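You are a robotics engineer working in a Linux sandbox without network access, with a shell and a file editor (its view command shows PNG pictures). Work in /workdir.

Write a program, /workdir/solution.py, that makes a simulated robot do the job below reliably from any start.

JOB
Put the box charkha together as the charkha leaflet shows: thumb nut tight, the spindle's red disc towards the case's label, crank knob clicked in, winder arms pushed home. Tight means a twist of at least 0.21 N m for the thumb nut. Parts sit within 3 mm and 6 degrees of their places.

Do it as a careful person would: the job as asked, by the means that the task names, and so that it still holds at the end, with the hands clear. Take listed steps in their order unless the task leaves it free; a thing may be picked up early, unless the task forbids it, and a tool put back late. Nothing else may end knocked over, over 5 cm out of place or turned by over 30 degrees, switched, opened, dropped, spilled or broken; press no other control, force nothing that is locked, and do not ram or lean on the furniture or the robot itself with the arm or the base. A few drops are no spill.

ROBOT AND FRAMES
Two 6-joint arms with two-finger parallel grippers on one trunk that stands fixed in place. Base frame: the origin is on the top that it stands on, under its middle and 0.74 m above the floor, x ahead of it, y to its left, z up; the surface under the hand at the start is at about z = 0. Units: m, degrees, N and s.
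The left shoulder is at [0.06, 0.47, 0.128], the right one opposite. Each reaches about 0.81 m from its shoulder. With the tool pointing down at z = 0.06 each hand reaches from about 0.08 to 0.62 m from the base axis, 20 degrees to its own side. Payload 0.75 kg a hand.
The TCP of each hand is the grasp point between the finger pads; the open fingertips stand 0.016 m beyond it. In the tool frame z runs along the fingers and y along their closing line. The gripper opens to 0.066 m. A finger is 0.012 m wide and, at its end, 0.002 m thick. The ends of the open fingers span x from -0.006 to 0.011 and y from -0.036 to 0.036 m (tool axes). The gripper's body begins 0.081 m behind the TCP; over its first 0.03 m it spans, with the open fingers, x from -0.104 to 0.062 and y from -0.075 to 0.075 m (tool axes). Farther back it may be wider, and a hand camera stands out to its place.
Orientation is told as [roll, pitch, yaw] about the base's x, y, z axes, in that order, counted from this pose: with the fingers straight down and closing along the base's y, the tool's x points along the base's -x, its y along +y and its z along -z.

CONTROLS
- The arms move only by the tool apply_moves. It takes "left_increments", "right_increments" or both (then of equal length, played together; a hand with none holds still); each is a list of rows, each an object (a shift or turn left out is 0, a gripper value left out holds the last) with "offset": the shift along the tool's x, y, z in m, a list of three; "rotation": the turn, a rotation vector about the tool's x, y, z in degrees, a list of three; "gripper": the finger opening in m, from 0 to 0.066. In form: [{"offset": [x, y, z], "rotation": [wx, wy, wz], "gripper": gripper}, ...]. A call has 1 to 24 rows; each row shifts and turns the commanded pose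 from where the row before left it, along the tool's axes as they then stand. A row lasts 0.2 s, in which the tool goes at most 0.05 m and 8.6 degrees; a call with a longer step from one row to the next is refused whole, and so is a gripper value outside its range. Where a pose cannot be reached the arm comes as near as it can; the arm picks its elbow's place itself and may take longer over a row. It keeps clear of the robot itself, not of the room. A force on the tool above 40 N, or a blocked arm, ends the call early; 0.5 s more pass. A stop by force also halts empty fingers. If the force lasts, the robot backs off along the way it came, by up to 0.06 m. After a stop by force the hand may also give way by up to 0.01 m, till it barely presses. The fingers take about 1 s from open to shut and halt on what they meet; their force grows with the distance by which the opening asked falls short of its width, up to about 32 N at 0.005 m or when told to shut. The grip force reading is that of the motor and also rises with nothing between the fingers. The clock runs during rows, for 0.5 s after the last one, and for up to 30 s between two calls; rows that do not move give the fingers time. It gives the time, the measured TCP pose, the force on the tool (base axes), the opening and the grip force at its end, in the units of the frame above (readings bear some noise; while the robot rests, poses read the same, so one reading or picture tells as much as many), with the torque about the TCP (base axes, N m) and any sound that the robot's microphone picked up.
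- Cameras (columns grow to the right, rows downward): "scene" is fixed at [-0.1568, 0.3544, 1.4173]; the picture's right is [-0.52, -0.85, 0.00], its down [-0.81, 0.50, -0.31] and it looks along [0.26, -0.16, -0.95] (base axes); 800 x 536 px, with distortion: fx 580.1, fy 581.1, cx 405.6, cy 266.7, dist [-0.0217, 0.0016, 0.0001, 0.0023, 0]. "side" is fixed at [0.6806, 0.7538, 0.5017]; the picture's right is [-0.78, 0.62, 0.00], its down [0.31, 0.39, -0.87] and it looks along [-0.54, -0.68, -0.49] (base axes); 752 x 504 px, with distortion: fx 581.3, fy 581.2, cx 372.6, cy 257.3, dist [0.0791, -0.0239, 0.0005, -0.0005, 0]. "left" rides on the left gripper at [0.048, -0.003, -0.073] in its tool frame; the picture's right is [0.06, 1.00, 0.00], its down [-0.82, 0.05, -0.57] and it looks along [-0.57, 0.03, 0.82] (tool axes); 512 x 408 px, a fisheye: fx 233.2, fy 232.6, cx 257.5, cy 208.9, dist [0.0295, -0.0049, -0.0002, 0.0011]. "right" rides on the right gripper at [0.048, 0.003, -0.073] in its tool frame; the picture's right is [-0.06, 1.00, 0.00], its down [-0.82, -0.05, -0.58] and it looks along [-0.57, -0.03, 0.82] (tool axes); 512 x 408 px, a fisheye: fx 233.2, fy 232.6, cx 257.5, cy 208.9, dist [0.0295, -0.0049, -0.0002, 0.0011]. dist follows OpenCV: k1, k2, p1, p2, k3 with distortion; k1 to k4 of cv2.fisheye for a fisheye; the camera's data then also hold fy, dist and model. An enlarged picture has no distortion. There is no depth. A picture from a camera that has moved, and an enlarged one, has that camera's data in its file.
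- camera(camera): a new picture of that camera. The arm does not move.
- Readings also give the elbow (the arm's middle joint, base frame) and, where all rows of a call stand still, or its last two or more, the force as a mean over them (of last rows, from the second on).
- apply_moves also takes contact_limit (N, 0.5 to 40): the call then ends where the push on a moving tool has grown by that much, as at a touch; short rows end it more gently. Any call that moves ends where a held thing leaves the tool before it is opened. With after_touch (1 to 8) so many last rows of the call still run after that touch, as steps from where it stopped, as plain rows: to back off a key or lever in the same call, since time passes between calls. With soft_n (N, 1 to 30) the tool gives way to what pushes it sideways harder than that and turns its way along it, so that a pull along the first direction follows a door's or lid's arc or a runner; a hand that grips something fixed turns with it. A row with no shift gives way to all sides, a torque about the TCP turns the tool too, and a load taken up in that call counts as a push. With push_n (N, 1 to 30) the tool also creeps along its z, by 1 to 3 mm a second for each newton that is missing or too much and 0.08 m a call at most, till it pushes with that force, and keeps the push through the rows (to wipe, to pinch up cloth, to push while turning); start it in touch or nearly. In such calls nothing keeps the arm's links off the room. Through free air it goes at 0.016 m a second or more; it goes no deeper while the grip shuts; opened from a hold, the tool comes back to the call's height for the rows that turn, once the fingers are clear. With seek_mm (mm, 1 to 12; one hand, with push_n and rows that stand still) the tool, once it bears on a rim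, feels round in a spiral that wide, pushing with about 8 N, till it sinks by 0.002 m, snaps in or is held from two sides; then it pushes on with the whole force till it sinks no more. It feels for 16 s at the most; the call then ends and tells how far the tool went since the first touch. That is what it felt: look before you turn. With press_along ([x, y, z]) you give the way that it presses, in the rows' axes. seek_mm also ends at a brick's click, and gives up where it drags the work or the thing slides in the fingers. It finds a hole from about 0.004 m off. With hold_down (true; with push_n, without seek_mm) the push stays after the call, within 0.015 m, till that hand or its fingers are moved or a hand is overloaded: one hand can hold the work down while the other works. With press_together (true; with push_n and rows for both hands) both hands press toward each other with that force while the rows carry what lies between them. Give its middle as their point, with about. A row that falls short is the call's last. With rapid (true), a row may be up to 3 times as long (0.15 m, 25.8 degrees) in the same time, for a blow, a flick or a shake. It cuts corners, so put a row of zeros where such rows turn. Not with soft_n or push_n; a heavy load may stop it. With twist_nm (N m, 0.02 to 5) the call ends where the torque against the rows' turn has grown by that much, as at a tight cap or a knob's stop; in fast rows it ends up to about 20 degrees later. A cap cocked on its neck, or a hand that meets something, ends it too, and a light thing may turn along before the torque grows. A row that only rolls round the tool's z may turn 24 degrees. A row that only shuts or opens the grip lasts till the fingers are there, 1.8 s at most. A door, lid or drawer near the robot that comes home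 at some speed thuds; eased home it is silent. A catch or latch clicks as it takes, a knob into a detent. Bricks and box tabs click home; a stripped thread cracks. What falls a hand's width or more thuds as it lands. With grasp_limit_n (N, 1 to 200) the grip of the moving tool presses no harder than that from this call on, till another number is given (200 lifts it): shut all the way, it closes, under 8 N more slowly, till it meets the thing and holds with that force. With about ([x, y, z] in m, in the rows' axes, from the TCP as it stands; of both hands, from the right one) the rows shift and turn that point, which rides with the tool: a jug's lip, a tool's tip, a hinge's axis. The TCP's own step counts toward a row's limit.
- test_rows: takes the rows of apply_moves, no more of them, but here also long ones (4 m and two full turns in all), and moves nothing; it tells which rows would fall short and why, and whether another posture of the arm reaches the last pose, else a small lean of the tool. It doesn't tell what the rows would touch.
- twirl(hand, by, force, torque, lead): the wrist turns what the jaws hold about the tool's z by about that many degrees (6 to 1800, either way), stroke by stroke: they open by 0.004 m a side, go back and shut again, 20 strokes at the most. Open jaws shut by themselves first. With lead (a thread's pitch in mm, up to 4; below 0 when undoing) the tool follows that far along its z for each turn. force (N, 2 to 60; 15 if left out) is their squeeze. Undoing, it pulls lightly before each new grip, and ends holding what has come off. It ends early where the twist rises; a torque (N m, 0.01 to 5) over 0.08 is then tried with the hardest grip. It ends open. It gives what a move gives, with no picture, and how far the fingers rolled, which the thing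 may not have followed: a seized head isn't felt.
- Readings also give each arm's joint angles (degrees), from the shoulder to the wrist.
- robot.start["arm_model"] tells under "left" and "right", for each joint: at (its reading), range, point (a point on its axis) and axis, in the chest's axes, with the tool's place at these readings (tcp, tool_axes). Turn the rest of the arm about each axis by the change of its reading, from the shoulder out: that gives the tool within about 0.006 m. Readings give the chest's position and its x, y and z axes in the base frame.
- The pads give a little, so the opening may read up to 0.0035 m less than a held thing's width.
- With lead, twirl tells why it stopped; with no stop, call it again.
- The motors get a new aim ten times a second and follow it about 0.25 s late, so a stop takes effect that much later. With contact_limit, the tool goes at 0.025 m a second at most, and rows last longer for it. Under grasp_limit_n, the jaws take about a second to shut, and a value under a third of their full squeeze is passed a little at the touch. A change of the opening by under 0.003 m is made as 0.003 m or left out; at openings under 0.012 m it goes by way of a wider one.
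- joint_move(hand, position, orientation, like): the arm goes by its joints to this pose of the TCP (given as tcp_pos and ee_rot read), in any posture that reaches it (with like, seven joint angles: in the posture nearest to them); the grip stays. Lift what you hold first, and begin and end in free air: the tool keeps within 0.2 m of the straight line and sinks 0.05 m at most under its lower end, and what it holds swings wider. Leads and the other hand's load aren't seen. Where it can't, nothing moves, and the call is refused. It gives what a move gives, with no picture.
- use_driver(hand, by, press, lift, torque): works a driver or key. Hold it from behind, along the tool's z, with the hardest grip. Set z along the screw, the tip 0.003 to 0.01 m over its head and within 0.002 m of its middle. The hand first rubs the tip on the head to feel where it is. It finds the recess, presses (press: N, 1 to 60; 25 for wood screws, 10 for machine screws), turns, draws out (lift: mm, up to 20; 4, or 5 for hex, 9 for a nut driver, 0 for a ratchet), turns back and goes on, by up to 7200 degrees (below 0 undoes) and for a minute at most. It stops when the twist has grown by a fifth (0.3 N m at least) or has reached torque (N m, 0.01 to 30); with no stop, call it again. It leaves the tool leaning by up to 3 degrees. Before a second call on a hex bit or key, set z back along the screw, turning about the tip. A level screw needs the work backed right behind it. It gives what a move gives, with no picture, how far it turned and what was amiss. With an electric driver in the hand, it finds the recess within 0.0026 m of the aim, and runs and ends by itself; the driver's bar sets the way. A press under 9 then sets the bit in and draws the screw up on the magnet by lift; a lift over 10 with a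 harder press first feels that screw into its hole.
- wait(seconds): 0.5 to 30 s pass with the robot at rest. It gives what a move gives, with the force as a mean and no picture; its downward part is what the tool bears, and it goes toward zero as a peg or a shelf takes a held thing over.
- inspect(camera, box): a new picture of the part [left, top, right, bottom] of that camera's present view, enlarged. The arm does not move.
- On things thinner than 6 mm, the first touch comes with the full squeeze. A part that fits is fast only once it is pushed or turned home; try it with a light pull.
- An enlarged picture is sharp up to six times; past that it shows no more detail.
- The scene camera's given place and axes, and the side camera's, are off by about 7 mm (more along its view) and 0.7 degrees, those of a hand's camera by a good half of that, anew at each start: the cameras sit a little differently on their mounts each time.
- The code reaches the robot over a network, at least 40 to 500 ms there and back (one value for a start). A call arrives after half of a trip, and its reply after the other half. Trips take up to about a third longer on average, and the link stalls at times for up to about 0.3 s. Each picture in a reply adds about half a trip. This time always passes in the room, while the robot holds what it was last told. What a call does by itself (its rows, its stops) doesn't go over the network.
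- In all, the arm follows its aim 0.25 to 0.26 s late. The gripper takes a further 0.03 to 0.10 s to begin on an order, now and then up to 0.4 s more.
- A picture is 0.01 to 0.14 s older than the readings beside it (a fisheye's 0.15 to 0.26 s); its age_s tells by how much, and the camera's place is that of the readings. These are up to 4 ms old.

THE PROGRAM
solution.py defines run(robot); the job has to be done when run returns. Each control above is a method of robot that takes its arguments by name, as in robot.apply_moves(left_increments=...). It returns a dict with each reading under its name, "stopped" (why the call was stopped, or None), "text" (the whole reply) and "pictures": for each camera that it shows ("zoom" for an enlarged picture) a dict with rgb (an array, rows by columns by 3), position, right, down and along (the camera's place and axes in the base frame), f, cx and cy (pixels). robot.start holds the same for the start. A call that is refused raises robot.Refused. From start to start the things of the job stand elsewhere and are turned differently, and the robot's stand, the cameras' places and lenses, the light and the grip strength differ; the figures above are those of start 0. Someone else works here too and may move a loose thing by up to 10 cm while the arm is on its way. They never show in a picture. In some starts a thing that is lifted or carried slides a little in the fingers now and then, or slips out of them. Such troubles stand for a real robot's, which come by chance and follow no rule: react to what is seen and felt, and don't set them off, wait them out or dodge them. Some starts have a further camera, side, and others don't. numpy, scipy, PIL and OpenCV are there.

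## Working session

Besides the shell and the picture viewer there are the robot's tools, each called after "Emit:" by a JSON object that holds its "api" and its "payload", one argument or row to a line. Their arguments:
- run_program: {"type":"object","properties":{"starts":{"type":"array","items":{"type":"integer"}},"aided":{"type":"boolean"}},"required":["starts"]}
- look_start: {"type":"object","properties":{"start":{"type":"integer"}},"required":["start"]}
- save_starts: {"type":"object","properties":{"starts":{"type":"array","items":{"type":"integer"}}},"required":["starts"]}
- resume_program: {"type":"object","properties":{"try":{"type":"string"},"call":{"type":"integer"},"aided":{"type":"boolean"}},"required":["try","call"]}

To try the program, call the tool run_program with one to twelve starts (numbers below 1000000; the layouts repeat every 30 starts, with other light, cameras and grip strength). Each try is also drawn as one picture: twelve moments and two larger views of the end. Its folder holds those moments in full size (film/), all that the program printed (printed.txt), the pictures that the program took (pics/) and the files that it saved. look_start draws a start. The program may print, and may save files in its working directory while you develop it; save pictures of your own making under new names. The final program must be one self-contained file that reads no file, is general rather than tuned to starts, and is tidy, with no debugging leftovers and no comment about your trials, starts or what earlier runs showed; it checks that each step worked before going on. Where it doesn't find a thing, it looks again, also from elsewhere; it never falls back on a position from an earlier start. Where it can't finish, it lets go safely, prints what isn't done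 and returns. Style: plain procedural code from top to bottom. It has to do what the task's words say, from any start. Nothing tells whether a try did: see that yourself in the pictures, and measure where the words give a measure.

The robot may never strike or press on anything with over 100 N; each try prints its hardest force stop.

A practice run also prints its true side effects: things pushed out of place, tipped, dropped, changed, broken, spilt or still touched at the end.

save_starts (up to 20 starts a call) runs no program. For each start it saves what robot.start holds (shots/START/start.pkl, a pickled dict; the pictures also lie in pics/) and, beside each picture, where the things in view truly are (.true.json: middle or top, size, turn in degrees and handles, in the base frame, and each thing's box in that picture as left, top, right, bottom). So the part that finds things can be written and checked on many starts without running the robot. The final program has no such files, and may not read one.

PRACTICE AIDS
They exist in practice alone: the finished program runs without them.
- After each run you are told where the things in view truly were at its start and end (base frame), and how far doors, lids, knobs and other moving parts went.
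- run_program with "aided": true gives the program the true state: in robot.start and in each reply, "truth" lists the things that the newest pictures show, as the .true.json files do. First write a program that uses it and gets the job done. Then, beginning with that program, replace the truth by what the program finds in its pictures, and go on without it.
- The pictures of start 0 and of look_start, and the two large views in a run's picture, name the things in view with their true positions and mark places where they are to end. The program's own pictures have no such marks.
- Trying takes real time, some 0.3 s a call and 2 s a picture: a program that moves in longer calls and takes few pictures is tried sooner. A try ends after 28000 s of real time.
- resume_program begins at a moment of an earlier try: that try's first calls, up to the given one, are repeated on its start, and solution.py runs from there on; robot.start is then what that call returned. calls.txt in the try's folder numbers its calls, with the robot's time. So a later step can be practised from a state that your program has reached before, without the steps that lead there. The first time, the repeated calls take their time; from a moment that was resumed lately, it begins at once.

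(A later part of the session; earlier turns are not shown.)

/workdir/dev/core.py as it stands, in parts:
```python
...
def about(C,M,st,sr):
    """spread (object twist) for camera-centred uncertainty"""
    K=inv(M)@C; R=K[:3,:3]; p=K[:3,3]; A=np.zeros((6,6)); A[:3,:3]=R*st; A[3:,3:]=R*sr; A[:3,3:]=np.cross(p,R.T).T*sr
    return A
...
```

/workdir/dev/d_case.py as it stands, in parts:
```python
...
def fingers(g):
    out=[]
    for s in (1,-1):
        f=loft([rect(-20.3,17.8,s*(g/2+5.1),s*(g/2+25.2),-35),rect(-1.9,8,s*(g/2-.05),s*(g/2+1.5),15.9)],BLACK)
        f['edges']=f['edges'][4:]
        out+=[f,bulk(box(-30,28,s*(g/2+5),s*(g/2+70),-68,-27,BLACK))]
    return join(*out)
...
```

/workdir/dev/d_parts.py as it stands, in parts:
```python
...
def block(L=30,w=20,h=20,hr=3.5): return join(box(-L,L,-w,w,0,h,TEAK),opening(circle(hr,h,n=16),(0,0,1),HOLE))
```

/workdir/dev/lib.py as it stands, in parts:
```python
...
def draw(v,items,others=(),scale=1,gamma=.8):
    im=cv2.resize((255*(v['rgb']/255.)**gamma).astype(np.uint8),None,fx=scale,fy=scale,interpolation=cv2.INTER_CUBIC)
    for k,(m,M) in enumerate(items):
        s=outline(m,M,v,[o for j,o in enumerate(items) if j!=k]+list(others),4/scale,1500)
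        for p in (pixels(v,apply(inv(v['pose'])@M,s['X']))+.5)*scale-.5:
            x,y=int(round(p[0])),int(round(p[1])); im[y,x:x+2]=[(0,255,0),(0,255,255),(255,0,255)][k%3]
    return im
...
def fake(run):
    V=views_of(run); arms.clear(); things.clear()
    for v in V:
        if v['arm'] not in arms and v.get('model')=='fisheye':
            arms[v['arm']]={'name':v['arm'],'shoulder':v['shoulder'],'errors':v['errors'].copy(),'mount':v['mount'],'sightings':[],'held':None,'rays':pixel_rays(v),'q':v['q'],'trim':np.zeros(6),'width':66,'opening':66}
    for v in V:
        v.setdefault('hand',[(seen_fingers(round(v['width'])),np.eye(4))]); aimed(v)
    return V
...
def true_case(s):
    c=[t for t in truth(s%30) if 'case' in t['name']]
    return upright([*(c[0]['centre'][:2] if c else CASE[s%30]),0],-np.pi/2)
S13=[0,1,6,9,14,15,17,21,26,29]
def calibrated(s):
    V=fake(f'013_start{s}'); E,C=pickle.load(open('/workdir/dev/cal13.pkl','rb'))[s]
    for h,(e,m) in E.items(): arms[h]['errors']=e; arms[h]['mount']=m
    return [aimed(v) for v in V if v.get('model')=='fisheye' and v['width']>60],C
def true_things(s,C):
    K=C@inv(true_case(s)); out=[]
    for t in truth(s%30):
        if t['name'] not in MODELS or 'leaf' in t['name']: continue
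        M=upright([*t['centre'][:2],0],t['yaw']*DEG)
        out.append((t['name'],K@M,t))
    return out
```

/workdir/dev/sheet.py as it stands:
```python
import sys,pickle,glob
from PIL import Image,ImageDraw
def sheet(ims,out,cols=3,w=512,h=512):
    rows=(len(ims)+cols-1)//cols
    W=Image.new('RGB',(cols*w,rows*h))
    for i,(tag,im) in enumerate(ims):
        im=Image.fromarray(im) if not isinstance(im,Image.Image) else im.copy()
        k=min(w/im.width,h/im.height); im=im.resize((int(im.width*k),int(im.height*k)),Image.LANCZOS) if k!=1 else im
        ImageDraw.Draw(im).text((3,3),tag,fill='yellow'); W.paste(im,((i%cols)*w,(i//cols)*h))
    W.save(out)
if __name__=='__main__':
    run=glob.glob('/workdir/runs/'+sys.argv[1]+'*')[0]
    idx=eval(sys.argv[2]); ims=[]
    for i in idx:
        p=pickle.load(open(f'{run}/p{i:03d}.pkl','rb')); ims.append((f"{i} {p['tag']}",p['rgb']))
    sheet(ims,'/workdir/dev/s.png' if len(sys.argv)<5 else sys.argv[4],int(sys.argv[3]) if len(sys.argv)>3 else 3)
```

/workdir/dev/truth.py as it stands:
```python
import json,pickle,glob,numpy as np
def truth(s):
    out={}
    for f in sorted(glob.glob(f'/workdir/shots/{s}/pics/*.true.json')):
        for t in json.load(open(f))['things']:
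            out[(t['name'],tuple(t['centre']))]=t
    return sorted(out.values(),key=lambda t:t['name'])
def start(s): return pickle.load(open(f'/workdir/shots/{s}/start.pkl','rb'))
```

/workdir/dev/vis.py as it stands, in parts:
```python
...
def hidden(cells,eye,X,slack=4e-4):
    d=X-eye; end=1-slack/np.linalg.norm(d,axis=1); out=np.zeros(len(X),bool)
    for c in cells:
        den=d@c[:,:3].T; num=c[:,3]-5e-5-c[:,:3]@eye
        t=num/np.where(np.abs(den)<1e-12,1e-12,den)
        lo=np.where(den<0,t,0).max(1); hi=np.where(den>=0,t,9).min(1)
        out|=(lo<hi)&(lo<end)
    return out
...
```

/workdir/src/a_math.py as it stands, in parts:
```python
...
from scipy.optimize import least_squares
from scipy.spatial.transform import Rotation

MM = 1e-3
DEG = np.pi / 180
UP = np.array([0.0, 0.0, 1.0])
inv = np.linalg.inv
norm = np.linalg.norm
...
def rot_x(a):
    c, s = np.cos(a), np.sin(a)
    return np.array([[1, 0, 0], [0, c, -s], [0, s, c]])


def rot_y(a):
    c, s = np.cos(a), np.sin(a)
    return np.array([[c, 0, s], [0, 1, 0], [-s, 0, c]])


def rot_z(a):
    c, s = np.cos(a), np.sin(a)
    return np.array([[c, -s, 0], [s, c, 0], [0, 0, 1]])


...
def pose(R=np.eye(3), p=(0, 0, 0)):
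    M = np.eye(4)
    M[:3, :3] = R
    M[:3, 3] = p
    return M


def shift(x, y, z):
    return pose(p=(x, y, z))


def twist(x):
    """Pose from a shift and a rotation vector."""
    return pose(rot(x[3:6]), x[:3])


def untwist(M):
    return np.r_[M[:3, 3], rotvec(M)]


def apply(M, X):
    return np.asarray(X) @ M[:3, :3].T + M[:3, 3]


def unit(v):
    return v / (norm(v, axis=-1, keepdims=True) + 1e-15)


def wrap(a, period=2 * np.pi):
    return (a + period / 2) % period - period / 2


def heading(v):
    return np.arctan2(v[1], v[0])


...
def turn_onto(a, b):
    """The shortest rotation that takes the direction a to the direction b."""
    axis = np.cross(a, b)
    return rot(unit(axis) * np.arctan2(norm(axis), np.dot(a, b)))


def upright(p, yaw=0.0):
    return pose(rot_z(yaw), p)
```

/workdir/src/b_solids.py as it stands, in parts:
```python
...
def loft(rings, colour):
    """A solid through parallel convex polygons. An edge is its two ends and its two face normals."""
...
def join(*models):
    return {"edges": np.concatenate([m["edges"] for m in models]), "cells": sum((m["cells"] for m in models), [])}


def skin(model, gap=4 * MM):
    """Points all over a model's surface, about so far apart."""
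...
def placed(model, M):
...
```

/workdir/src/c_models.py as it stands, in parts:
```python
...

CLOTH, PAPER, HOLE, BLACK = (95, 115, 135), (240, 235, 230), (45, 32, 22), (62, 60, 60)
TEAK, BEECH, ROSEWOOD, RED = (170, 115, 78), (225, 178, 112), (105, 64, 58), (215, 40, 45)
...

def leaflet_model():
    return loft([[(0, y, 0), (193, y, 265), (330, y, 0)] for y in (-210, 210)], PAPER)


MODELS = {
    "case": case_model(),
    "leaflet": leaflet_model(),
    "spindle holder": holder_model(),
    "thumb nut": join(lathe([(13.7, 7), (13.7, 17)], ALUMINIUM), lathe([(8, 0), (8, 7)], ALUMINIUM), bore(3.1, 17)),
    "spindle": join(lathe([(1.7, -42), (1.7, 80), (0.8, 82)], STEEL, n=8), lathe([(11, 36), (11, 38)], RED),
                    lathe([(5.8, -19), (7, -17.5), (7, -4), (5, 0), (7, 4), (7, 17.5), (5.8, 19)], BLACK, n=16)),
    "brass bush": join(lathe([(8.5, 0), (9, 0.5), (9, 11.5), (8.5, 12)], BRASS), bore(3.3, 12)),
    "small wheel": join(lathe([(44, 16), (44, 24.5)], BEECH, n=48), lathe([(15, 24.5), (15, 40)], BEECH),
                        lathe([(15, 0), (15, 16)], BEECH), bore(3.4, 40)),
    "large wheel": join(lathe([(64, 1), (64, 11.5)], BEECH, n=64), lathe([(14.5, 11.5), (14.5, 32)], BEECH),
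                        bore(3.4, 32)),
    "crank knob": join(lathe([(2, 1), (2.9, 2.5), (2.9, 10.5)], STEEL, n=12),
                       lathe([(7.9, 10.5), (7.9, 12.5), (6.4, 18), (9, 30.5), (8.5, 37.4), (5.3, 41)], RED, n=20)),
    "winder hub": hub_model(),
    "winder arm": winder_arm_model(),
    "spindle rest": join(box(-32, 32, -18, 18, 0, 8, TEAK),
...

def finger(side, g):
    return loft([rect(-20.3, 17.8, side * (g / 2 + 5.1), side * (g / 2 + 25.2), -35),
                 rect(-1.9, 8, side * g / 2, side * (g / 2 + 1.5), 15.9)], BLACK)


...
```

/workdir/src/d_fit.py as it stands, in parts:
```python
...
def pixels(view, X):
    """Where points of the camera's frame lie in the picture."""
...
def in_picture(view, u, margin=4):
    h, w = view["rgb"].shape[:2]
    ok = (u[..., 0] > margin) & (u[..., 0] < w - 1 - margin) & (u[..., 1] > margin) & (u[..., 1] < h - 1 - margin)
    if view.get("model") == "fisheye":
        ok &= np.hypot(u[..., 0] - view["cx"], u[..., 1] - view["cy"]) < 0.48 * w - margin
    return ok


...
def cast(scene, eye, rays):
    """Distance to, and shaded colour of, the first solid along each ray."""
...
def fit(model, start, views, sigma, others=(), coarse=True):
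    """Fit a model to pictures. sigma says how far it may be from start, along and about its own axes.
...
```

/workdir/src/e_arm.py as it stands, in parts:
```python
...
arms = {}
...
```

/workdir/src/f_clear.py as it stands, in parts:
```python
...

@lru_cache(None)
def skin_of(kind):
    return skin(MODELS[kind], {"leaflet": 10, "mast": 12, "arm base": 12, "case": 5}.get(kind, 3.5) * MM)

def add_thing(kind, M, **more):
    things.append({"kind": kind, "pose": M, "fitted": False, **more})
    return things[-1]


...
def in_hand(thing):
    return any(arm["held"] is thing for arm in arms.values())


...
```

View /workdir/dev/s.png

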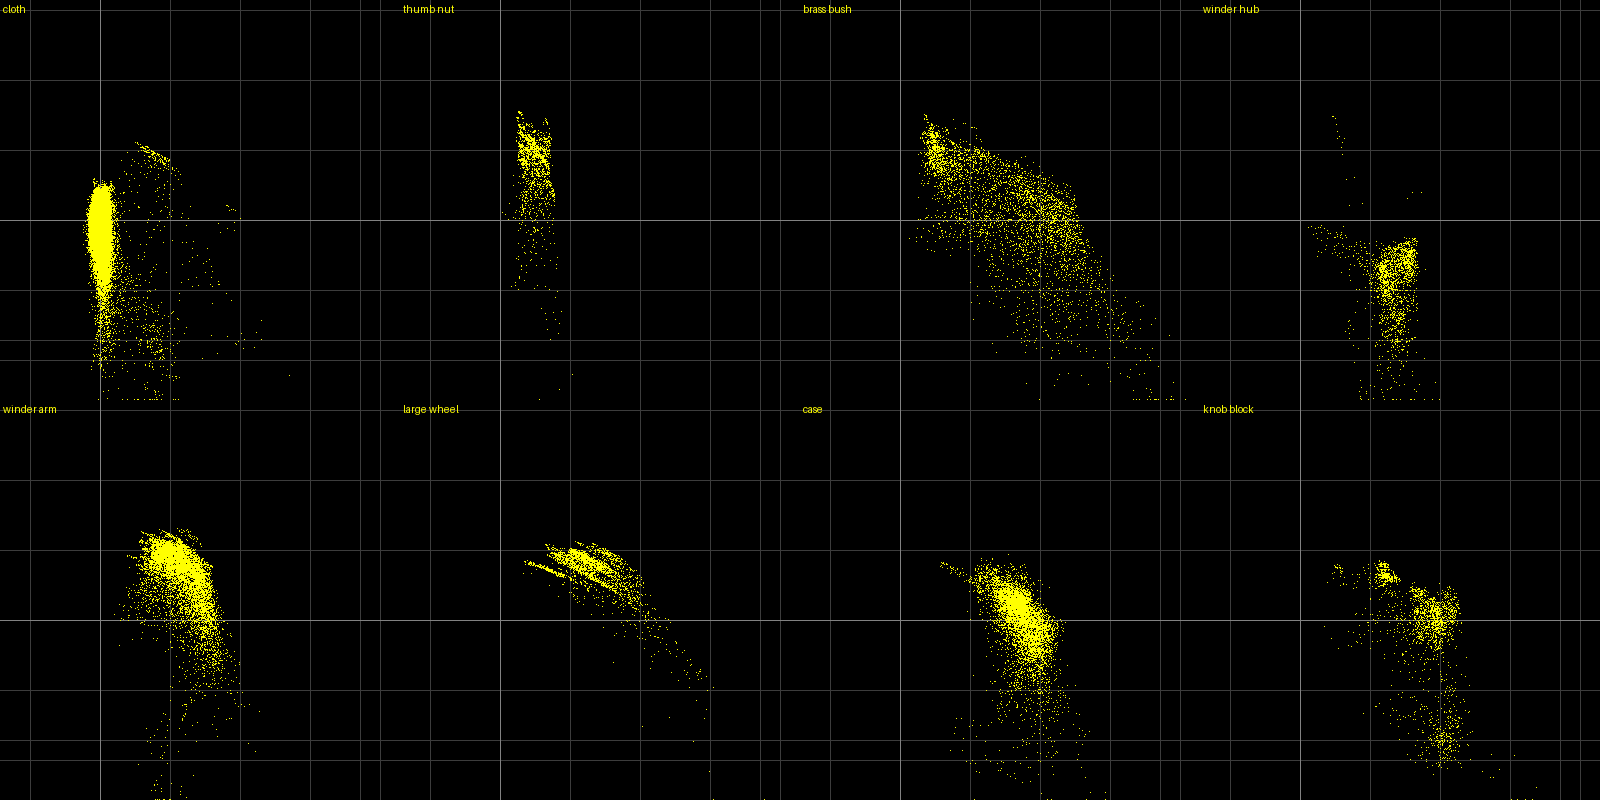

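```bash
cd /workdir; python3 - <<'E'
p='/workdir/src/a_math.py'; s=open(p).read()
s=s.replace("from scipy.spatial.transform import Rotation","from scipy.spatial import ConvexHull\nfrom scipy.spatial.transform import Rotation")
open(p,'w').write(s)
p='/workdir/src/c_models.py'; s=open(p).read()
s=s.replace('''def leaflet_model():
    return loft([[(0, y, 0), (193, y, 265), (330, y, 0)] for y in (-210, 210)], PAPER)


''','').replace('''    "leaflet": leaflet_model(),
''','').replace("CLOTH, PAPER, HOLE, BLACK = (95, 115, 135), (240, 235, 230), (45","CLOTH, HOLE, BLACK = (95, 115, 135), (45")
s=s.replace('''

def finger(side, g):''','''ON_REST = pose(rot_y(np.pi / 2), (0, 0, 21 * MM))
MODELS["spindle on rest"] = join(MODELS["spindle rest"], placed(MODELS["spindle"], ON_REST))
ROUND = ("thumb nut", "brass bush", "small wheel", "large wheel", "crank knob", "spindle")


@lru_cache(None)
def skin_of(kind):
    return skin(MODELS[kind], {"mast": 12, "arm base": 12, "case": 5}.get(kind, 3.5) * MM)


@lru_cache(None)
def middle_of(kind):
    return skin_of(kind).mean(0) * ((0, 0, 1) if kind in ROUND else 1)


@lru_cache(None)
def stances(kind):
    """The poses in which a part can lie on a flat top, its middle over the origin; the usual one first."""
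    planes = ConvexHull(np.vstack([c["corners"] for c in MODELS[kind]["cells"]])).equations
    down, height = planes[:, :3], -(planes[:, :3] @ middle_of(kind) + planes[:, 3])
    steady = (height / np.maximum(down @ down.T, 1e-9)).min(1) > height - 1e-6
    upright_first = down[:, 2] < -0.999 if kind not in ("crank knob", "spindle") else 0
    found = []
    for k in np.argsort(height - upright_first):
        if steady[k] and not any(abs(down[k, 2] + M[2, 2]) < 0.1 if kind in ROUND else -M[2, :3] @ down[k] > 0.96
                                 for M in found):
            R = turn_onto(down[k], -UP) if down[k, 2] < 0.999 else rot_x(np.pi)
            found.append(pose(R, UP * height[k] - R @ middle_of(kind)))
    return found


def finger(side, g):''')
s=s.replace("}\nON_REST","}\nON_REST")
open(p,'w').write(s)
p='/workdir/src/f_clear.py'; s=open(p).read()
a=s.index("@lru_cache(None)\ndef skin_of"); b=s.index("def add_thing")
s=s[:a]+s[b:]
open(p,'w').write(s)
E
cat > src/i_find.py <<'E'
# ---------------------------------------------------------------- finding things on the cloth

HIDDEN, BARE, PALE, OTHER = range(4)
CELL = 4 * MM
GRID = np.stack(np.meshgrid(np.arange(-0.16, 0.84, CELL), np.arange(-0.72, 0.8, CELL), 0, indexing="ij"), -1)[:, :, 0]


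def shades(view):
    """Brightness, warmth and greenness of each pixel."""
    g = np.log(cv2.GaussianBlur(view["rgb"], (0, 0), 0.7).astype(np.float32) + 8)
    return np.stack([g.mean(2), g[..., 0] - g[..., 2], g[..., 1] - (g[..., 0] + g[..., 2]) / 2], 2)


def learn_cloth(arm, views):
    """The cloth is the bluest large surface that the camera sees past the fingers."""
    seen = np.vstack([shades(v)[:170:4, 100:412:4].reshape(-1, 3) for v in views])
    arm["cloth"] = np.median(seen[seen[:, 1] < np.percentile(seen[:, 1], 15) + 0.1], 0)


def grown(mask, by):
    return cv2.dilate(mask.astype(np.uint8), cv2.getStructuringElement(cv2.MORPH_ELLIPSE, (2 * by + 1,) * 2)) > 0


def covered_by(scene, view):
    """The pixels of a fisheye picture that these solids cover."""
    rays = arms[view["arm"]]["rays"][::2, ::2]
    depth = cast(scene, view["pose"][:3, 3], rays.reshape(-1, 3) @ view["pose"][:3, :3].T)[0]
    return (depth < 9).reshape(rays.shape[:2]).repeat(2, 0).repeat(2, 1)


def surfaces(view):
    """What each pixel shows: bare cloth, something pale, something else, or nothing that can be told."""
    if "surfaces" not in view:
        shade = shades(view) - arms[view["arm"]]["cloth"]
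        bright, warm, green = shade.transpose(2, 0, 1)
        like = (np.abs(warm) < 0.08) & (np.abs(green) < 0.05) & (np.abs(bright) < 0.5)
        bright -= np.median(bright[like]) if like.sum() > 3000 else 0
        out = np.where((bright > 0.2) & (warm < 0.45), PALE, OTHER).astype(np.uint8)
        out[(bright < -0.4) & (warm < 0.46)] = HIDDEN
        out[(warm + 0.3 * np.maximum(bright, 0) < 0.21) & (bright < 0.36) & (bright > -1.1) & (np.abs(green) < 0.07)] = BARE
        view["blind"] = grown(covered_by(view["hiders"], view), 5)
        view["blind"] |= ~in_picture(view, np.indices(out.shape)[::-1].transpose(1, 2, 0), 2)
        view["surfaces"], view["shade"] = np.where(view["blind"], HIDDEN, out).astype(np.uint8), shade
    return view["surfaces"]


def table_votes(views):
    """For each kind of surface and each cell of the table, in how many views it is seen there."""
    votes = np.zeros((4, *GRID.shape[:2]), np.float32)
    for view in views:
        u = pixels(view, apply(inv(view["pose"]), GRID)).astype(np.float32)
        seen = cv2.remap(surfaces(view), u[..., 0], u[..., 1], cv2.INTER_NEAREST)
        away = norm(GRID - view["pose"][:3, 3], axis=2) / view["pose"][2, 3]
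        votes += (seen == np.arange(4)[:, None, None]) * np.clip(3 - 1.4 * away, 0, 1)
    return votes


def guess_case(views):
    """Where a patch of the case's size and wood lies in a border of cloth."""
    votes = table_votes(views)
    wood = (votes[OTHER] - votes[BARE] - votes[PALE]) / (votes[1:].sum(0) + 0.5)
    cloth = votes[BARE] / (votes[1:].sum(0) + 0.5)
    offsets = np.indices((131, 131)).transpose(1, 2, 0) * CELL - 65 * CELL
    best = (-9, None)
    for yaw in np.arange(0, np.pi, 5 * DEG):
        beyond = (np.abs(offsets @ rot_z(yaw)[:2, :2]) - (0.19, 0.08)).max(2)
        inside, border = np.float32(beyond < 0), np.float32((beyond > 0.01) & (beyond < 0.035))
        score = cv2.filter2D(wood, -1, inside / inside.sum()) + cv2.filter2D(cloth, -1, border / border.sum())
        best = max(best, (score.max(), upright(GRID.reshape(-1, 3)[score.argmax()], yaw)), key=lambda b: b[0])
    return best[1] if best[0] > 0.9 else None


def map_strangers(views):
    """Points on what stands on the table besides the known things: low clutter, and leaflets that slope up."""
    votes = table_votes(views)
    seen = votes[1:].sum(0)
    known = np.zeros(seen.shape, bool)
    for thing in things:
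        if thing["kind"] != "strangers":
            cells = np.round((apply(thing["pose"], skin_of(thing["kind"])) - GRID[0, 0]) / CELL).astype(int)
            known[tuple(np.clip(cells[:, :2], 0, np.array(known.shape) - 1).T)] = True
    taken = (votes[BARE] < 0.15 * seen + 0.3) & ~grown(known, 3)
    taken = grown(~grown(~taken, 1), 1)
    ahead = np.r_[np.zeros(24), np.ones(25)][:, None] / 25
    paper = cv2.filter2D(np.float32(votes[PALE] >= 0.4 * seen), -1, ahead) > 0.3
    foot = (cv2.filter2D(np.float32(taken), -1, ahead) > 0.95) & paper & (GRID[..., 0] > 0.4)
    rise = 1.4 * CELL * np.cumsum(np.maximum.accumulate(foot, 0), 0)
    height = np.maximum(np.minimum(rise, 0.28), taken * np.where(seen > 0.3, 0.022, 0.06))
    height = cv2.dilate(height, np.ones((2, 2)))[::2, ::2]
    lowest = cv2.erode(height, np.ones((3, 3)))
    return np.vstack([(GRID[::2, ::2] + (height - drop)[..., None] * UP)[height - drop > lowest * (drop > 0)]
                      for drop in np.arange(0, 0.28, 0.012)])


def solids(*but):
    return [(MODELS[t["kind"]], t["pose"]) for t in things
            if t["kind"] in MODELS and not in_hand(t) and not any(t is b for b in but)]


def loose(kind, M, shifts, turns):
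    """The spread of a part that may be shifted along the base's axes and turned about them at its middle."""
    R = M[:3, :3].T
    return np.block([[R * shifts, np.cross(middle_of(kind), R.T).T * turns], [0 * R, R * turns]])


def blobs_in(view):
    """The patches of a picture that are not cloth and no known thing, each with the pixels round it."""
    kinds = surfaces(view)
    known = grown(covered_by(solids(), view), 3)
    count, labels, boxes, _ = cv2.connectedComponentsWithStats(np.uint8((kinds >= PALE) & ~known))
    rays, found = arms[view["arm"]]["rays"], []
    for k in range(1, count):
        x, y, w, h, area = boxes[k]
        pad = max(w, h) // 2 + 3
        step = 1 + (max(w, h) + 2 * pad) // 60
        part = np.s_[max(0, y - pad):y + h + pad, max(0, x - pad):x + w + pad]
        mask, cut = labels[part] == k, (view["blind"] | known)[part]
        rim = grown(mask, 1) & ~mask
        told = (~cut & (kinds[part] != HIDDEN))[::step, ::step]
        blob = {"view": view, "rays": rays[part][::step, ::step][told] @ view["pose"][:3, :3].T,
                "mask": mask[::step, ::step][told], "cut": cut[rim].mean(), "shade": np.median(view["shade"][part][mask], 0)}
        if 45 < area < 30000 and blob["cut"] < 0.4 and blob["mask"].sum() > 20:
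            blob["middle"] = unit(blob["rays"][blob["mask"]].mean(0))
            if blob["middle"][2] < -0.55:
                found.append(blob)
    return found


def match_shape(blob, kind, stance, floor):
    """The pose, in one stance, whose silhouette is most like the blob, and how much they overlap."""
    eye, rays, mask = blob["view"]["pose"][:3, 3], blob["rays"], blob["mask"]
    height = floor + apply(stance, middle_of(kind))[2]

    def on_plane(ray):
        return (eye + ray * (height - eye[2]) / ray[2]) * (1, 1, 0)

    best = (0, None)
    for yaw in np.arange(1 if kind in ROUND and abs(stance[2, 2]) > 0.999 else 24) * 15 * DEG:
        M = upright(on_plane(blob["middle"]) + floor * UP, yaw) @ stance
        hit = cast([(MODELS[kind], M)], eye, rays)[0] < 9
        if not 0.35 < hit.sum() / mask.sum() < 2:
            break
        M = shift(*on_plane(blob["middle"]) - on_plane(rays[hit].mean(0))) @ M
        hit = cast([(MODELS[kind], M)], eye, rays)[0] < 9
        best = max(best, ((hit & mask).sum() / (hit | mask).sum(), M), key=lambda b: b[0])
    return best


def colour_fits(kind, shade):
    bright, warm, green = shade
    if kind == "crank knob":
        return green < -0.17
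    if kind == "thumb nut":
        return warm < 0.55 and bright > -0.1
    if kind == "winder hub":
        return green < -0.03 and bright < 0.15
    return green > -0.03 if kind in ("spindle holder", "winder arm", "small wheel", "large wheel", "brass bush") else True


def best_views(views, kind, M, count=3):
    """The views in which a part at M is nearest and least hidden."""
    ranked = []
    for view in views:
        u = pixels(view, apply(inv(view["pose"]) @ M, skin_of(kind)[::9]))
        inside = in_picture(view, u)
        surfaces(view)
        share = (~view["blind"][tuple(u[inside].astype(int).T[::-1])]).sum() / len(u)
        if share > 0.6:
            ranked.append((norm(view["pose"][:3, 3] - M[:3, 3]) / share ** 2, len(ranked), view))
    return [view for _, _, view in sorted(ranked)[:count]]


def confirm(kind, M, views):
    """Fit a guess to the edges in the best views. Returns the mean score and pose."""
    others = solids()
    for turn in (8 * DEG, 2 * DEG):
        spread = loose(kind, M, np.array([2.5, 2.5, 0.3]) * MM, np.array([0.002, 0.002, turn]))
        fits = [fit(MODELS[kind], M, [view], spread, others) for view in best_views(views, kind, M)]
        if not fits:
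            return 0, M
        scores = np.array([f[1] for f in fits])
        M = M @ twist(np.average([untwist(inv(M) @ f[0]) for f in fits], 0, scores ** 4 + 1e-9))
    return scores.mean(), M


def find_parts(views, kinds, any_stance=False):
    """All that looks like one of these kinds and is not known yet, as (score, kind, pose), the best first."""
    blobs = sorted((b for v in views for b in blobs_in(v)), key=lambda b: b["middle"][2] + 2 * b["cut"])
    found = []
    for blob in blobs:
        eye = blob["view"]["pose"][:3, 3]
        sure = [(MODELS[kind], M) for score, kind, M in found if score > 0.62]
        if (cast(sure, eye, blob["rays"][blob["mask"]])[0] < 9).mean() > 0.3:
            continue
        guesses = [(*match_shape(blob, kind, stance, 0), kind) for kind in kinds if colour_fits(kind, blob["shade"])
                   for stance in stances(kind)[:None if any_stance else 1]]
        guesses = sorted((g for g in guesses if g[0] > 0.52), key=lambda g: -g[0])[:3]
        for overlap, M, kind in guesses:
            flips = (0,) if kind in ROUND and abs(M[2, 2]) > 0.999 else (0, np.pi)
            score, M = max((confirm(kind, about(apply(M, middle_of(kind)), rot_z(a)) @ M, views) for a in flips),
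                           key=lambda f: f[0])
            found.append((score * min(1, overlap + 0.2), kind, M))
    found.sort(key=lambda f: -f[0])
    centres = [apply(M, middle_of(kind)) for _, kind, M in found]
    return [f for k, f in enumerate(found) if f[0] > 0.4 and all(norm(c - centres[k]) > 0.02 for c in centres[:k])]


E
python3 - <<'E'
p='/workdir/src/a_math.py'; s=open(p).read()
s=s.replace('''def upright(p, yaw=0.0):''','''def about(point, R):
    """A rotation about a point."""
    return pose(R, point - R @ point)


def upright(p, yaw=0.0):''')
open(p,'w').write(s)
E
cat > dev/t_find.py <<'E'
from lib import *
KINDS=["spindle holder","thumb nut","spindle on rest","brass bush","small wheel","large wheel","crank knob","winder hub","winder arm","knob block"]
if len(sys.argv)<2:
  for k in KINDS+['spindle']: print(k,[(np.round(-M[2,:3],2).tolist(),round(apply(M,middle_of(k))[2]*1e3)) for M in stances(k)])
ims=[]
for s in (eval(sys.argv[1]) if len(sys.argv)>1 else S13):
    t0=time.time()
    V=fake(f'013_start{s}'); W=[v for v in V if v.get('model')=='fisheye' and v['width']>60]
    for h in arms: learn_cloth(arms[h],[v for v in W if v['arm']==h])
    G=guess_case(W); e=untwist(inv(true_case(s))@G); g='case %d %d %d'%(e[0]*1e3,e[1]*1e3,wrap(e[5],np.pi)/DEG)
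    W,C=calibrated(s)
    for h in arms: learn_cloth(arms[h],[v for v in W if v['arm']==h])
    add_thing("mast", np.eye(4)); add_thing("case",C)
    for arm in arms.values(): add_thing("arm base", shift(*arm["shoulder"][:2], 0))
    F=find_parts(W,KINDS); T=true_things(s,C); out=[]; used=set()
    for sc,k,M in F:
        c=apply(M,middle_of(k)); k2={'spindle on rest':'spindle rest'}.get(k,k)
        m=[(norm(P[:2,3]-c[:2]),i) for i,(n,P,t) in enumerate(T) if n==k2]
        if m and min(m)[0]<.015:
            i=min(m)[1]; used.add(i); P=T[i][1]; d=norm(P[:2,3]-M[:2,3])*1e3 if k!='crank knob' else min(m)[0]*1e3
            dy=wrap(heading(M[:,2 if k=='crank knob' else 0])-heading(P[:,0]),np.pi/2 if 'hub' in k else 2*np.pi)/DEG
            out.append('%s %.2f %.0f%s'%(k.split()[-1][:5],sc,d,'' if k in ROUND and k!='crank knob' else '/%.0f'%dy)); add_thing(k,M)
        else: out.append('??%s %.2f %s'%(k,sc,np.round(c[:2],2)))
    print(s,g,'%.0fs'%(time.time()-t0),' | '.join(out),'MISSING',[n for i,(n,P,t) in enumerate(T) if i not in used and n not in('spindle',)])
    P=map_strangers(W); im=np.zeros((380,250,3),np.uint8); vt=table_votes(W); im[...,2]=(255*vt[1]/(vt[1:].sum(0)+.1)).T*.6
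    for p in P[np.argsort(P[:,2])]: i,j=np.round((p-GRID[0,0])[:2]/CELL).astype(int); im[j:j+2,i:i+2]=(80+p[2]*600,80,0)
    for t in things:
        for p in apply(t['pose'],skin_of(t['kind']))[::5]: i,j=np.round((p-GRID[0,0])[:2]/CELL).astype(int); im[j,i]=(0,255,0)
    ims.append((f'{s} {len(P)}',im[::-1]))
sheet(ims,'s.png',5,375,570)
E
cd dev; timeout 570 python3 t_find.py
```

```text
spindle holder [([-0.0, -0.0, -1.0], 13), ([0.54, -0.0, 0.84], 24), ([-0.0, -1.0, -0.0], 29), ([-0.0, 1.0, -0.0], 29), ([-1.0, -0.0, 0.03], 30)]
thumb nut [([-0.0, -0.0, -1.0], 10), ([-0.0, -0.0, 1.0], 7), ([0.68, 0.37, -0.63], 13), ([-0.47, 0.88, -0.0], 14)]
spindle on rest [([-0.0, -0.0, -1.0], 13), ([-0.0, 0.9, 0.43], 14), ([-0.0, -0.9, 0.43], 14), ([-0.08, 0.22, 0.97], 17), ([-0.08, -0.22, 0.97], 17)]
brass bush [([-0.0, -0.0, -1.0], 5), ([-0.0, -0.0, 1.0], 7), ([-0.1, -1.0, -0.0], 9)]
small wheel [([-0.0, -0.0, -1.0], 20), ([-0.0, -0.0, 1.0], 20), ([-0.07, -1.0, -0.0], 44)]
large wheel [([-0.0, -0.0, -1.0], 7), ([-0.0, -0.0, 1.0], 24), ([0.97, 0.24, -0.0], 64)]
crank knob [([0.16, 0.99, -0.05], 9), ([-0.0, -0.0, 1.0], 18), ([-0.0, -0.0, -1.0], 22)]
winder hub [([-0.0, -0.0, -1.0], 25), ([-0.0, -0.0, 1.0], 17), ([-0.0, 0.88, -0.48], 24), ([0.88, -0.0, -0.48], 24), ([-0.88, -0.0, -0.48], 25), ([-0.0, -0.88, -0.48], 25), ([-0.0, 1.0, -0.0], 25), ([1.0, -0.0, -0.0], 25), ([-1.0, -0.0, -0.0], 25), ([-0.0, -1.0, -0.0], 25), ([0.44, 0.53, -0.73], 28), ([-0.44, 0.53, -0.73], 28), ([0.53, -0.44, -0.73], 28), ([-0.53, -0.44, -0.73], 28)]
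winder arm [([-0.0, -0.0, -1.0], 8), ([-0.0, 1.0, -0.0], 6), ([-0.0, -1.0, -0.0], 6), ([-0.34, -0.0, 0.94], 19), ([1.0, -0.0, -0.0], 39), ([-1.0, -0.0, -0.0], 49)]
knob block [([-0.0, -0.0, -1.0], 10), ([-0.0, -0.0, 1.0], 10), ([-0.0, -1.0, -0.0], 20), ([-0.0, 1.0, -0.0], 20), ([1.0, -0.0, -0.0], 30), ([-1.0, -0.0, -0.0], 30)]
spindle [([0.83, -0.55, -0.08], 9), ([-0.0, -0.0, -1.0], 57), ([-0.0, -0.0, 1.0], 67)]
0 case -2 2 4 10s block 0.95 0/-0 | hub 0.92 2/1 | arm 0.90 2/0 | arm 0.90 3/0 | nut 0.90 1 | wheel 0.84 0 | arm 0.84 1/-0 | holde 0.82 1/0 | rest 0.82 2/180 | bush 0.76 3 | arm 0.72 1/0 | knob 0.65 2/-112 | bush 0.61 1 | wheel 0.48 4 | ??winder arm 0.46 [-0.06  0.42] MISSING []
1 case -8 -3 0 14s ??knob block 0.93 [0.49 0.05] | wheel 0.90 2 | nut 0.89 2 | hub 0.83 3/2 | holde 0.82 1/-1 | bush 0.79 1 | bush 0.78 1 | ??spindle on rest 0.78 [0.43 0.19] | knob 0.75 3/113 | arm 0.75 2/-1 | arm 0.71 4/1 | arm 0.68 4/0 | arm 0.62 6/1 | ??knob block 0.49 [ 0.26 -0.39] | wheel 0.42 1 MISSING []
6 case 7 12 0 12s ??knob block 0.98 [ 0.49 -0.04] | hub 0.94 1/0 | nut 0.93 1 | wheel 0.89 1 | bush 0.86 2 | arm 0.83 1/-0 | holde 0.82 1/-0 | ??spindle on rest 0.82 [0.46 0.06] | arm 0.74 1/0 | arm 0.74 2/-1 | bush 0.70 1 | arm 0.70 2/0 | knob 0.70 1/-111 | ??knob block 0.49 [ 0.26 -0.38] | ??knob block 0.48 [ 0.41 -0.37] | wheel 0.46 1 | ??knob block 0.44 [ 0.26 -0.43] MISSING []
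9 case -14 12 0 11s block 0.94 1/-0 | arm 0.94 3/-0 | wheel 0.93 1 | hub 0.91 2/0 | arm 0.89 0/0 | arm 0.89 1/-0 | bush 0.87 1 | holde 0.85 1/0 | arm 0.85 2/-0 | rest 0.84 2/-180 | knob 0.78 1/177 | nut 0.70 2 | bush 0.68 1 | ??thumb nut 0.49 [ 0.42 -0.59] | wheel 0.44 3 MISSING []
14 case 11 4 0 13s block 0.98 2/-0 | wheel 0.94 2 | nut 0.91 2 | rest 0.87 2/179 | arm 0.83 1/0 | holde 0.80 1/0 | hub 0.80 1/0 | knob 0.77 2/179 | bush 0.77 1 | bush 0.74 3 | arm 0.74 2/0 | arm 0.64 2/-1 | arm 0.63 4/0 | wheel 0.56 3 | ??knob block 0.53 [ 0.26 -0.37] | ??knob block 0.50 [ 0.26 -0.43] | ??knob block 0.46 [ 0.42 -0.37] | ??thumb nut 0.40 [ 0.44 -0.53] MISSING []
15 case 1 10 0 10s wheel 0.95 2 | nut 0.92 0 | hub 0.89 1/0 | arm 0.85 2/0 | arm 0.84 2/-0 | arm 0.84 1/0 | bush 0.84 2 | rest 0.82 2/180 | block 0.79 2/-180 | holde 0.79 1/-0 | arm 0.71 1/-0 | bush 0.64 3 | wheel 0.58 5 MISSING ['crank knob']
17 case -6 -5 0 9s nut 0.96 1 | block 0.94 1/-0 | holde 0.90 1/-0 | knob 0.88 3/112 | wheel 0.86 3 | arm 0.84 1/-0 | rest 0.83 2/180 | arm 0.83 2/0 | bush 0.81 1 | hub 0.79 1/-0 | arm 0.74 1/-1 | arm 0.66 5/-0 | bush 0.58 1 | wheel 0.54 4 | ??winder arm 0.50 [-0.05  0.42] MISSING []
21 case -4 4 0 15s nut 0.92 1 | block 0.92 3/180 | hub 0.88 2/-0 | wheel 0.86 1 | arm 0.82 1/-0 | rest 0.82 1/180 | bush 0.80 3 | holde 0.78 1/0 | arm 0.75 1/-0 | arm 0.74 1/1 | arm 0.72 1/0 | knob 0.66 2/-113 | bush 0.59 3 | wheel 0.46 5 | ??knob block 0.43 [ 0.41 -0.38] | ??thumb nut 0.41 [ 0.23 -0.53] MISSING []
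26 case 5 2 0 11s block 0.91 2/0 | wheel 0.91 0 | hub 0.89 1/-0 | holde 0.81 1/-0 | bush 0.81 1 | nut 0.79 2 | arm 0.79 1/-0 | rest 0.75 2/-180 | knob 0.73 2/180 | arm 0.66 2/0 | bush 0.65 2 | arm 0.62 3/1 | arm 0.58 3/1 | wheel 0.52 3 | ??winder arm 0.50 [-0.05  0.42] MISSING []
29 case 1 2 0 11s block 0.98 1/-0 | wheel 0.94 1 | holde 0.89 3/0 | knob 0.87 2/111 | rest 0.85 2/180 | nut 0.81 2 | bush 0.79 1 | hub 0.74 1/2 | arm 0.73 1/-0 | arm 0.69 3/-0 | arm 0.67 2/-0 | arm 0.66 1/-0 | bush 0.63 4 | wheel 0.58 2 | ??thumb nut 0.42 [ 0.38 -0.47] MISSING []
```

View /workdir/dev/s.png

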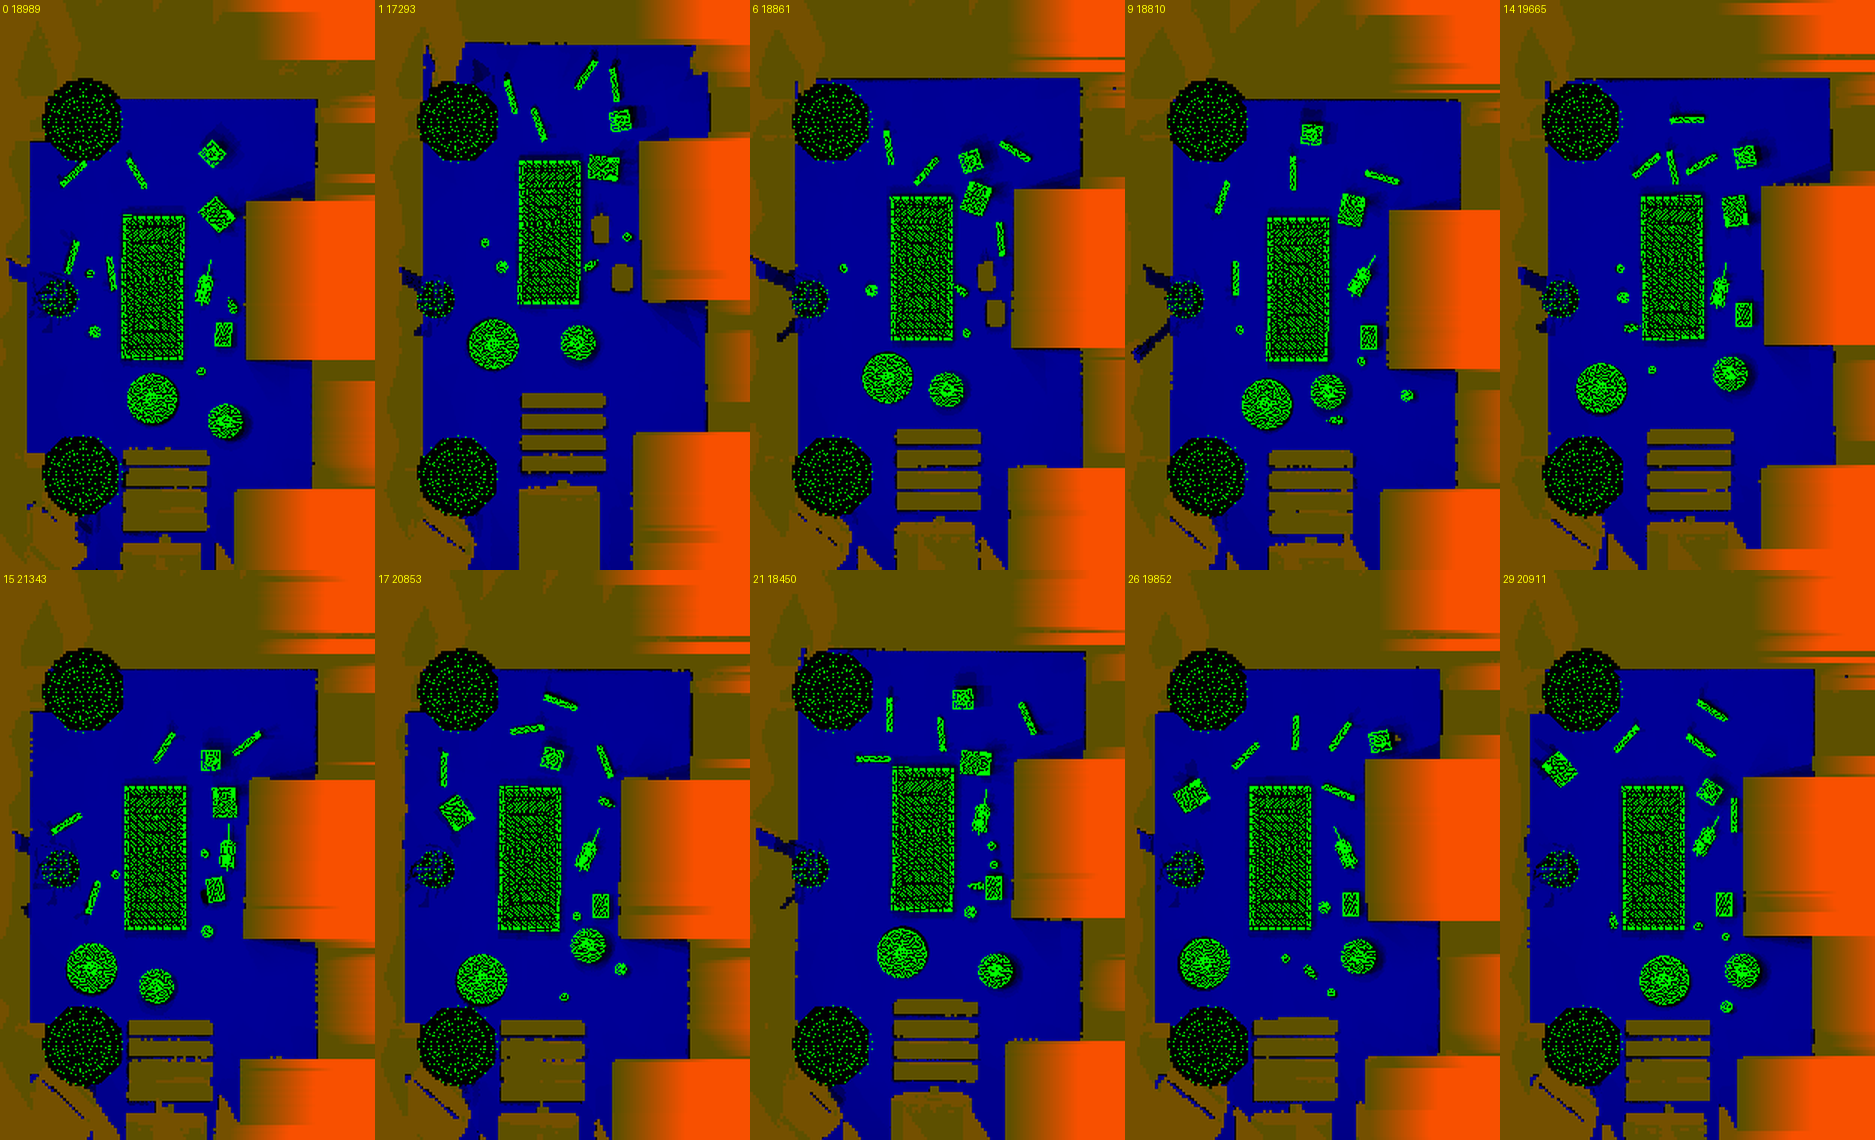

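```bash
cd /workdir/dev; cat > t_w.py <<'E'
from lib import *
ims=[]
for s,kinds in ((0,('small wheel','large wheel')),(9,('small wheel',)),(15,('crank knob',))):
    W,C=calibrated(s)
    for h in arms: learn_cloth(arms[h],[v for v in W if v['arm']==h])
    for k,M,t in true_things(s,C):
        if k in kinds:
            for v in best_views(W,k,M,6)[::2]+([best_views(W,k,M,9)[-1]] if k!='x' else []):
                P,sc,_=fit(MODELS[k],M,[v],loose(k,M,np.array([2.5,2.5,.3])*MM,np.array([.002,.002,.1])))
                im=draw(v,[(MODELS[k],P)] if 'wheel' in k else [],scale=3); u=pixels(v,apply(inv(v['pose'])@P,middle_of(k)))*3
                im=np.pad(im,((200,200),(200,200),(0,0))); x,y=u.astype(int)+200
                ims.append((f'{k} {sc:.2f}',im[y-170:y+170,x-170:x+170]))
sheet(ims,'s.png',4,340,340)
E
python3 t_w.py
```

```text
(no output)
```

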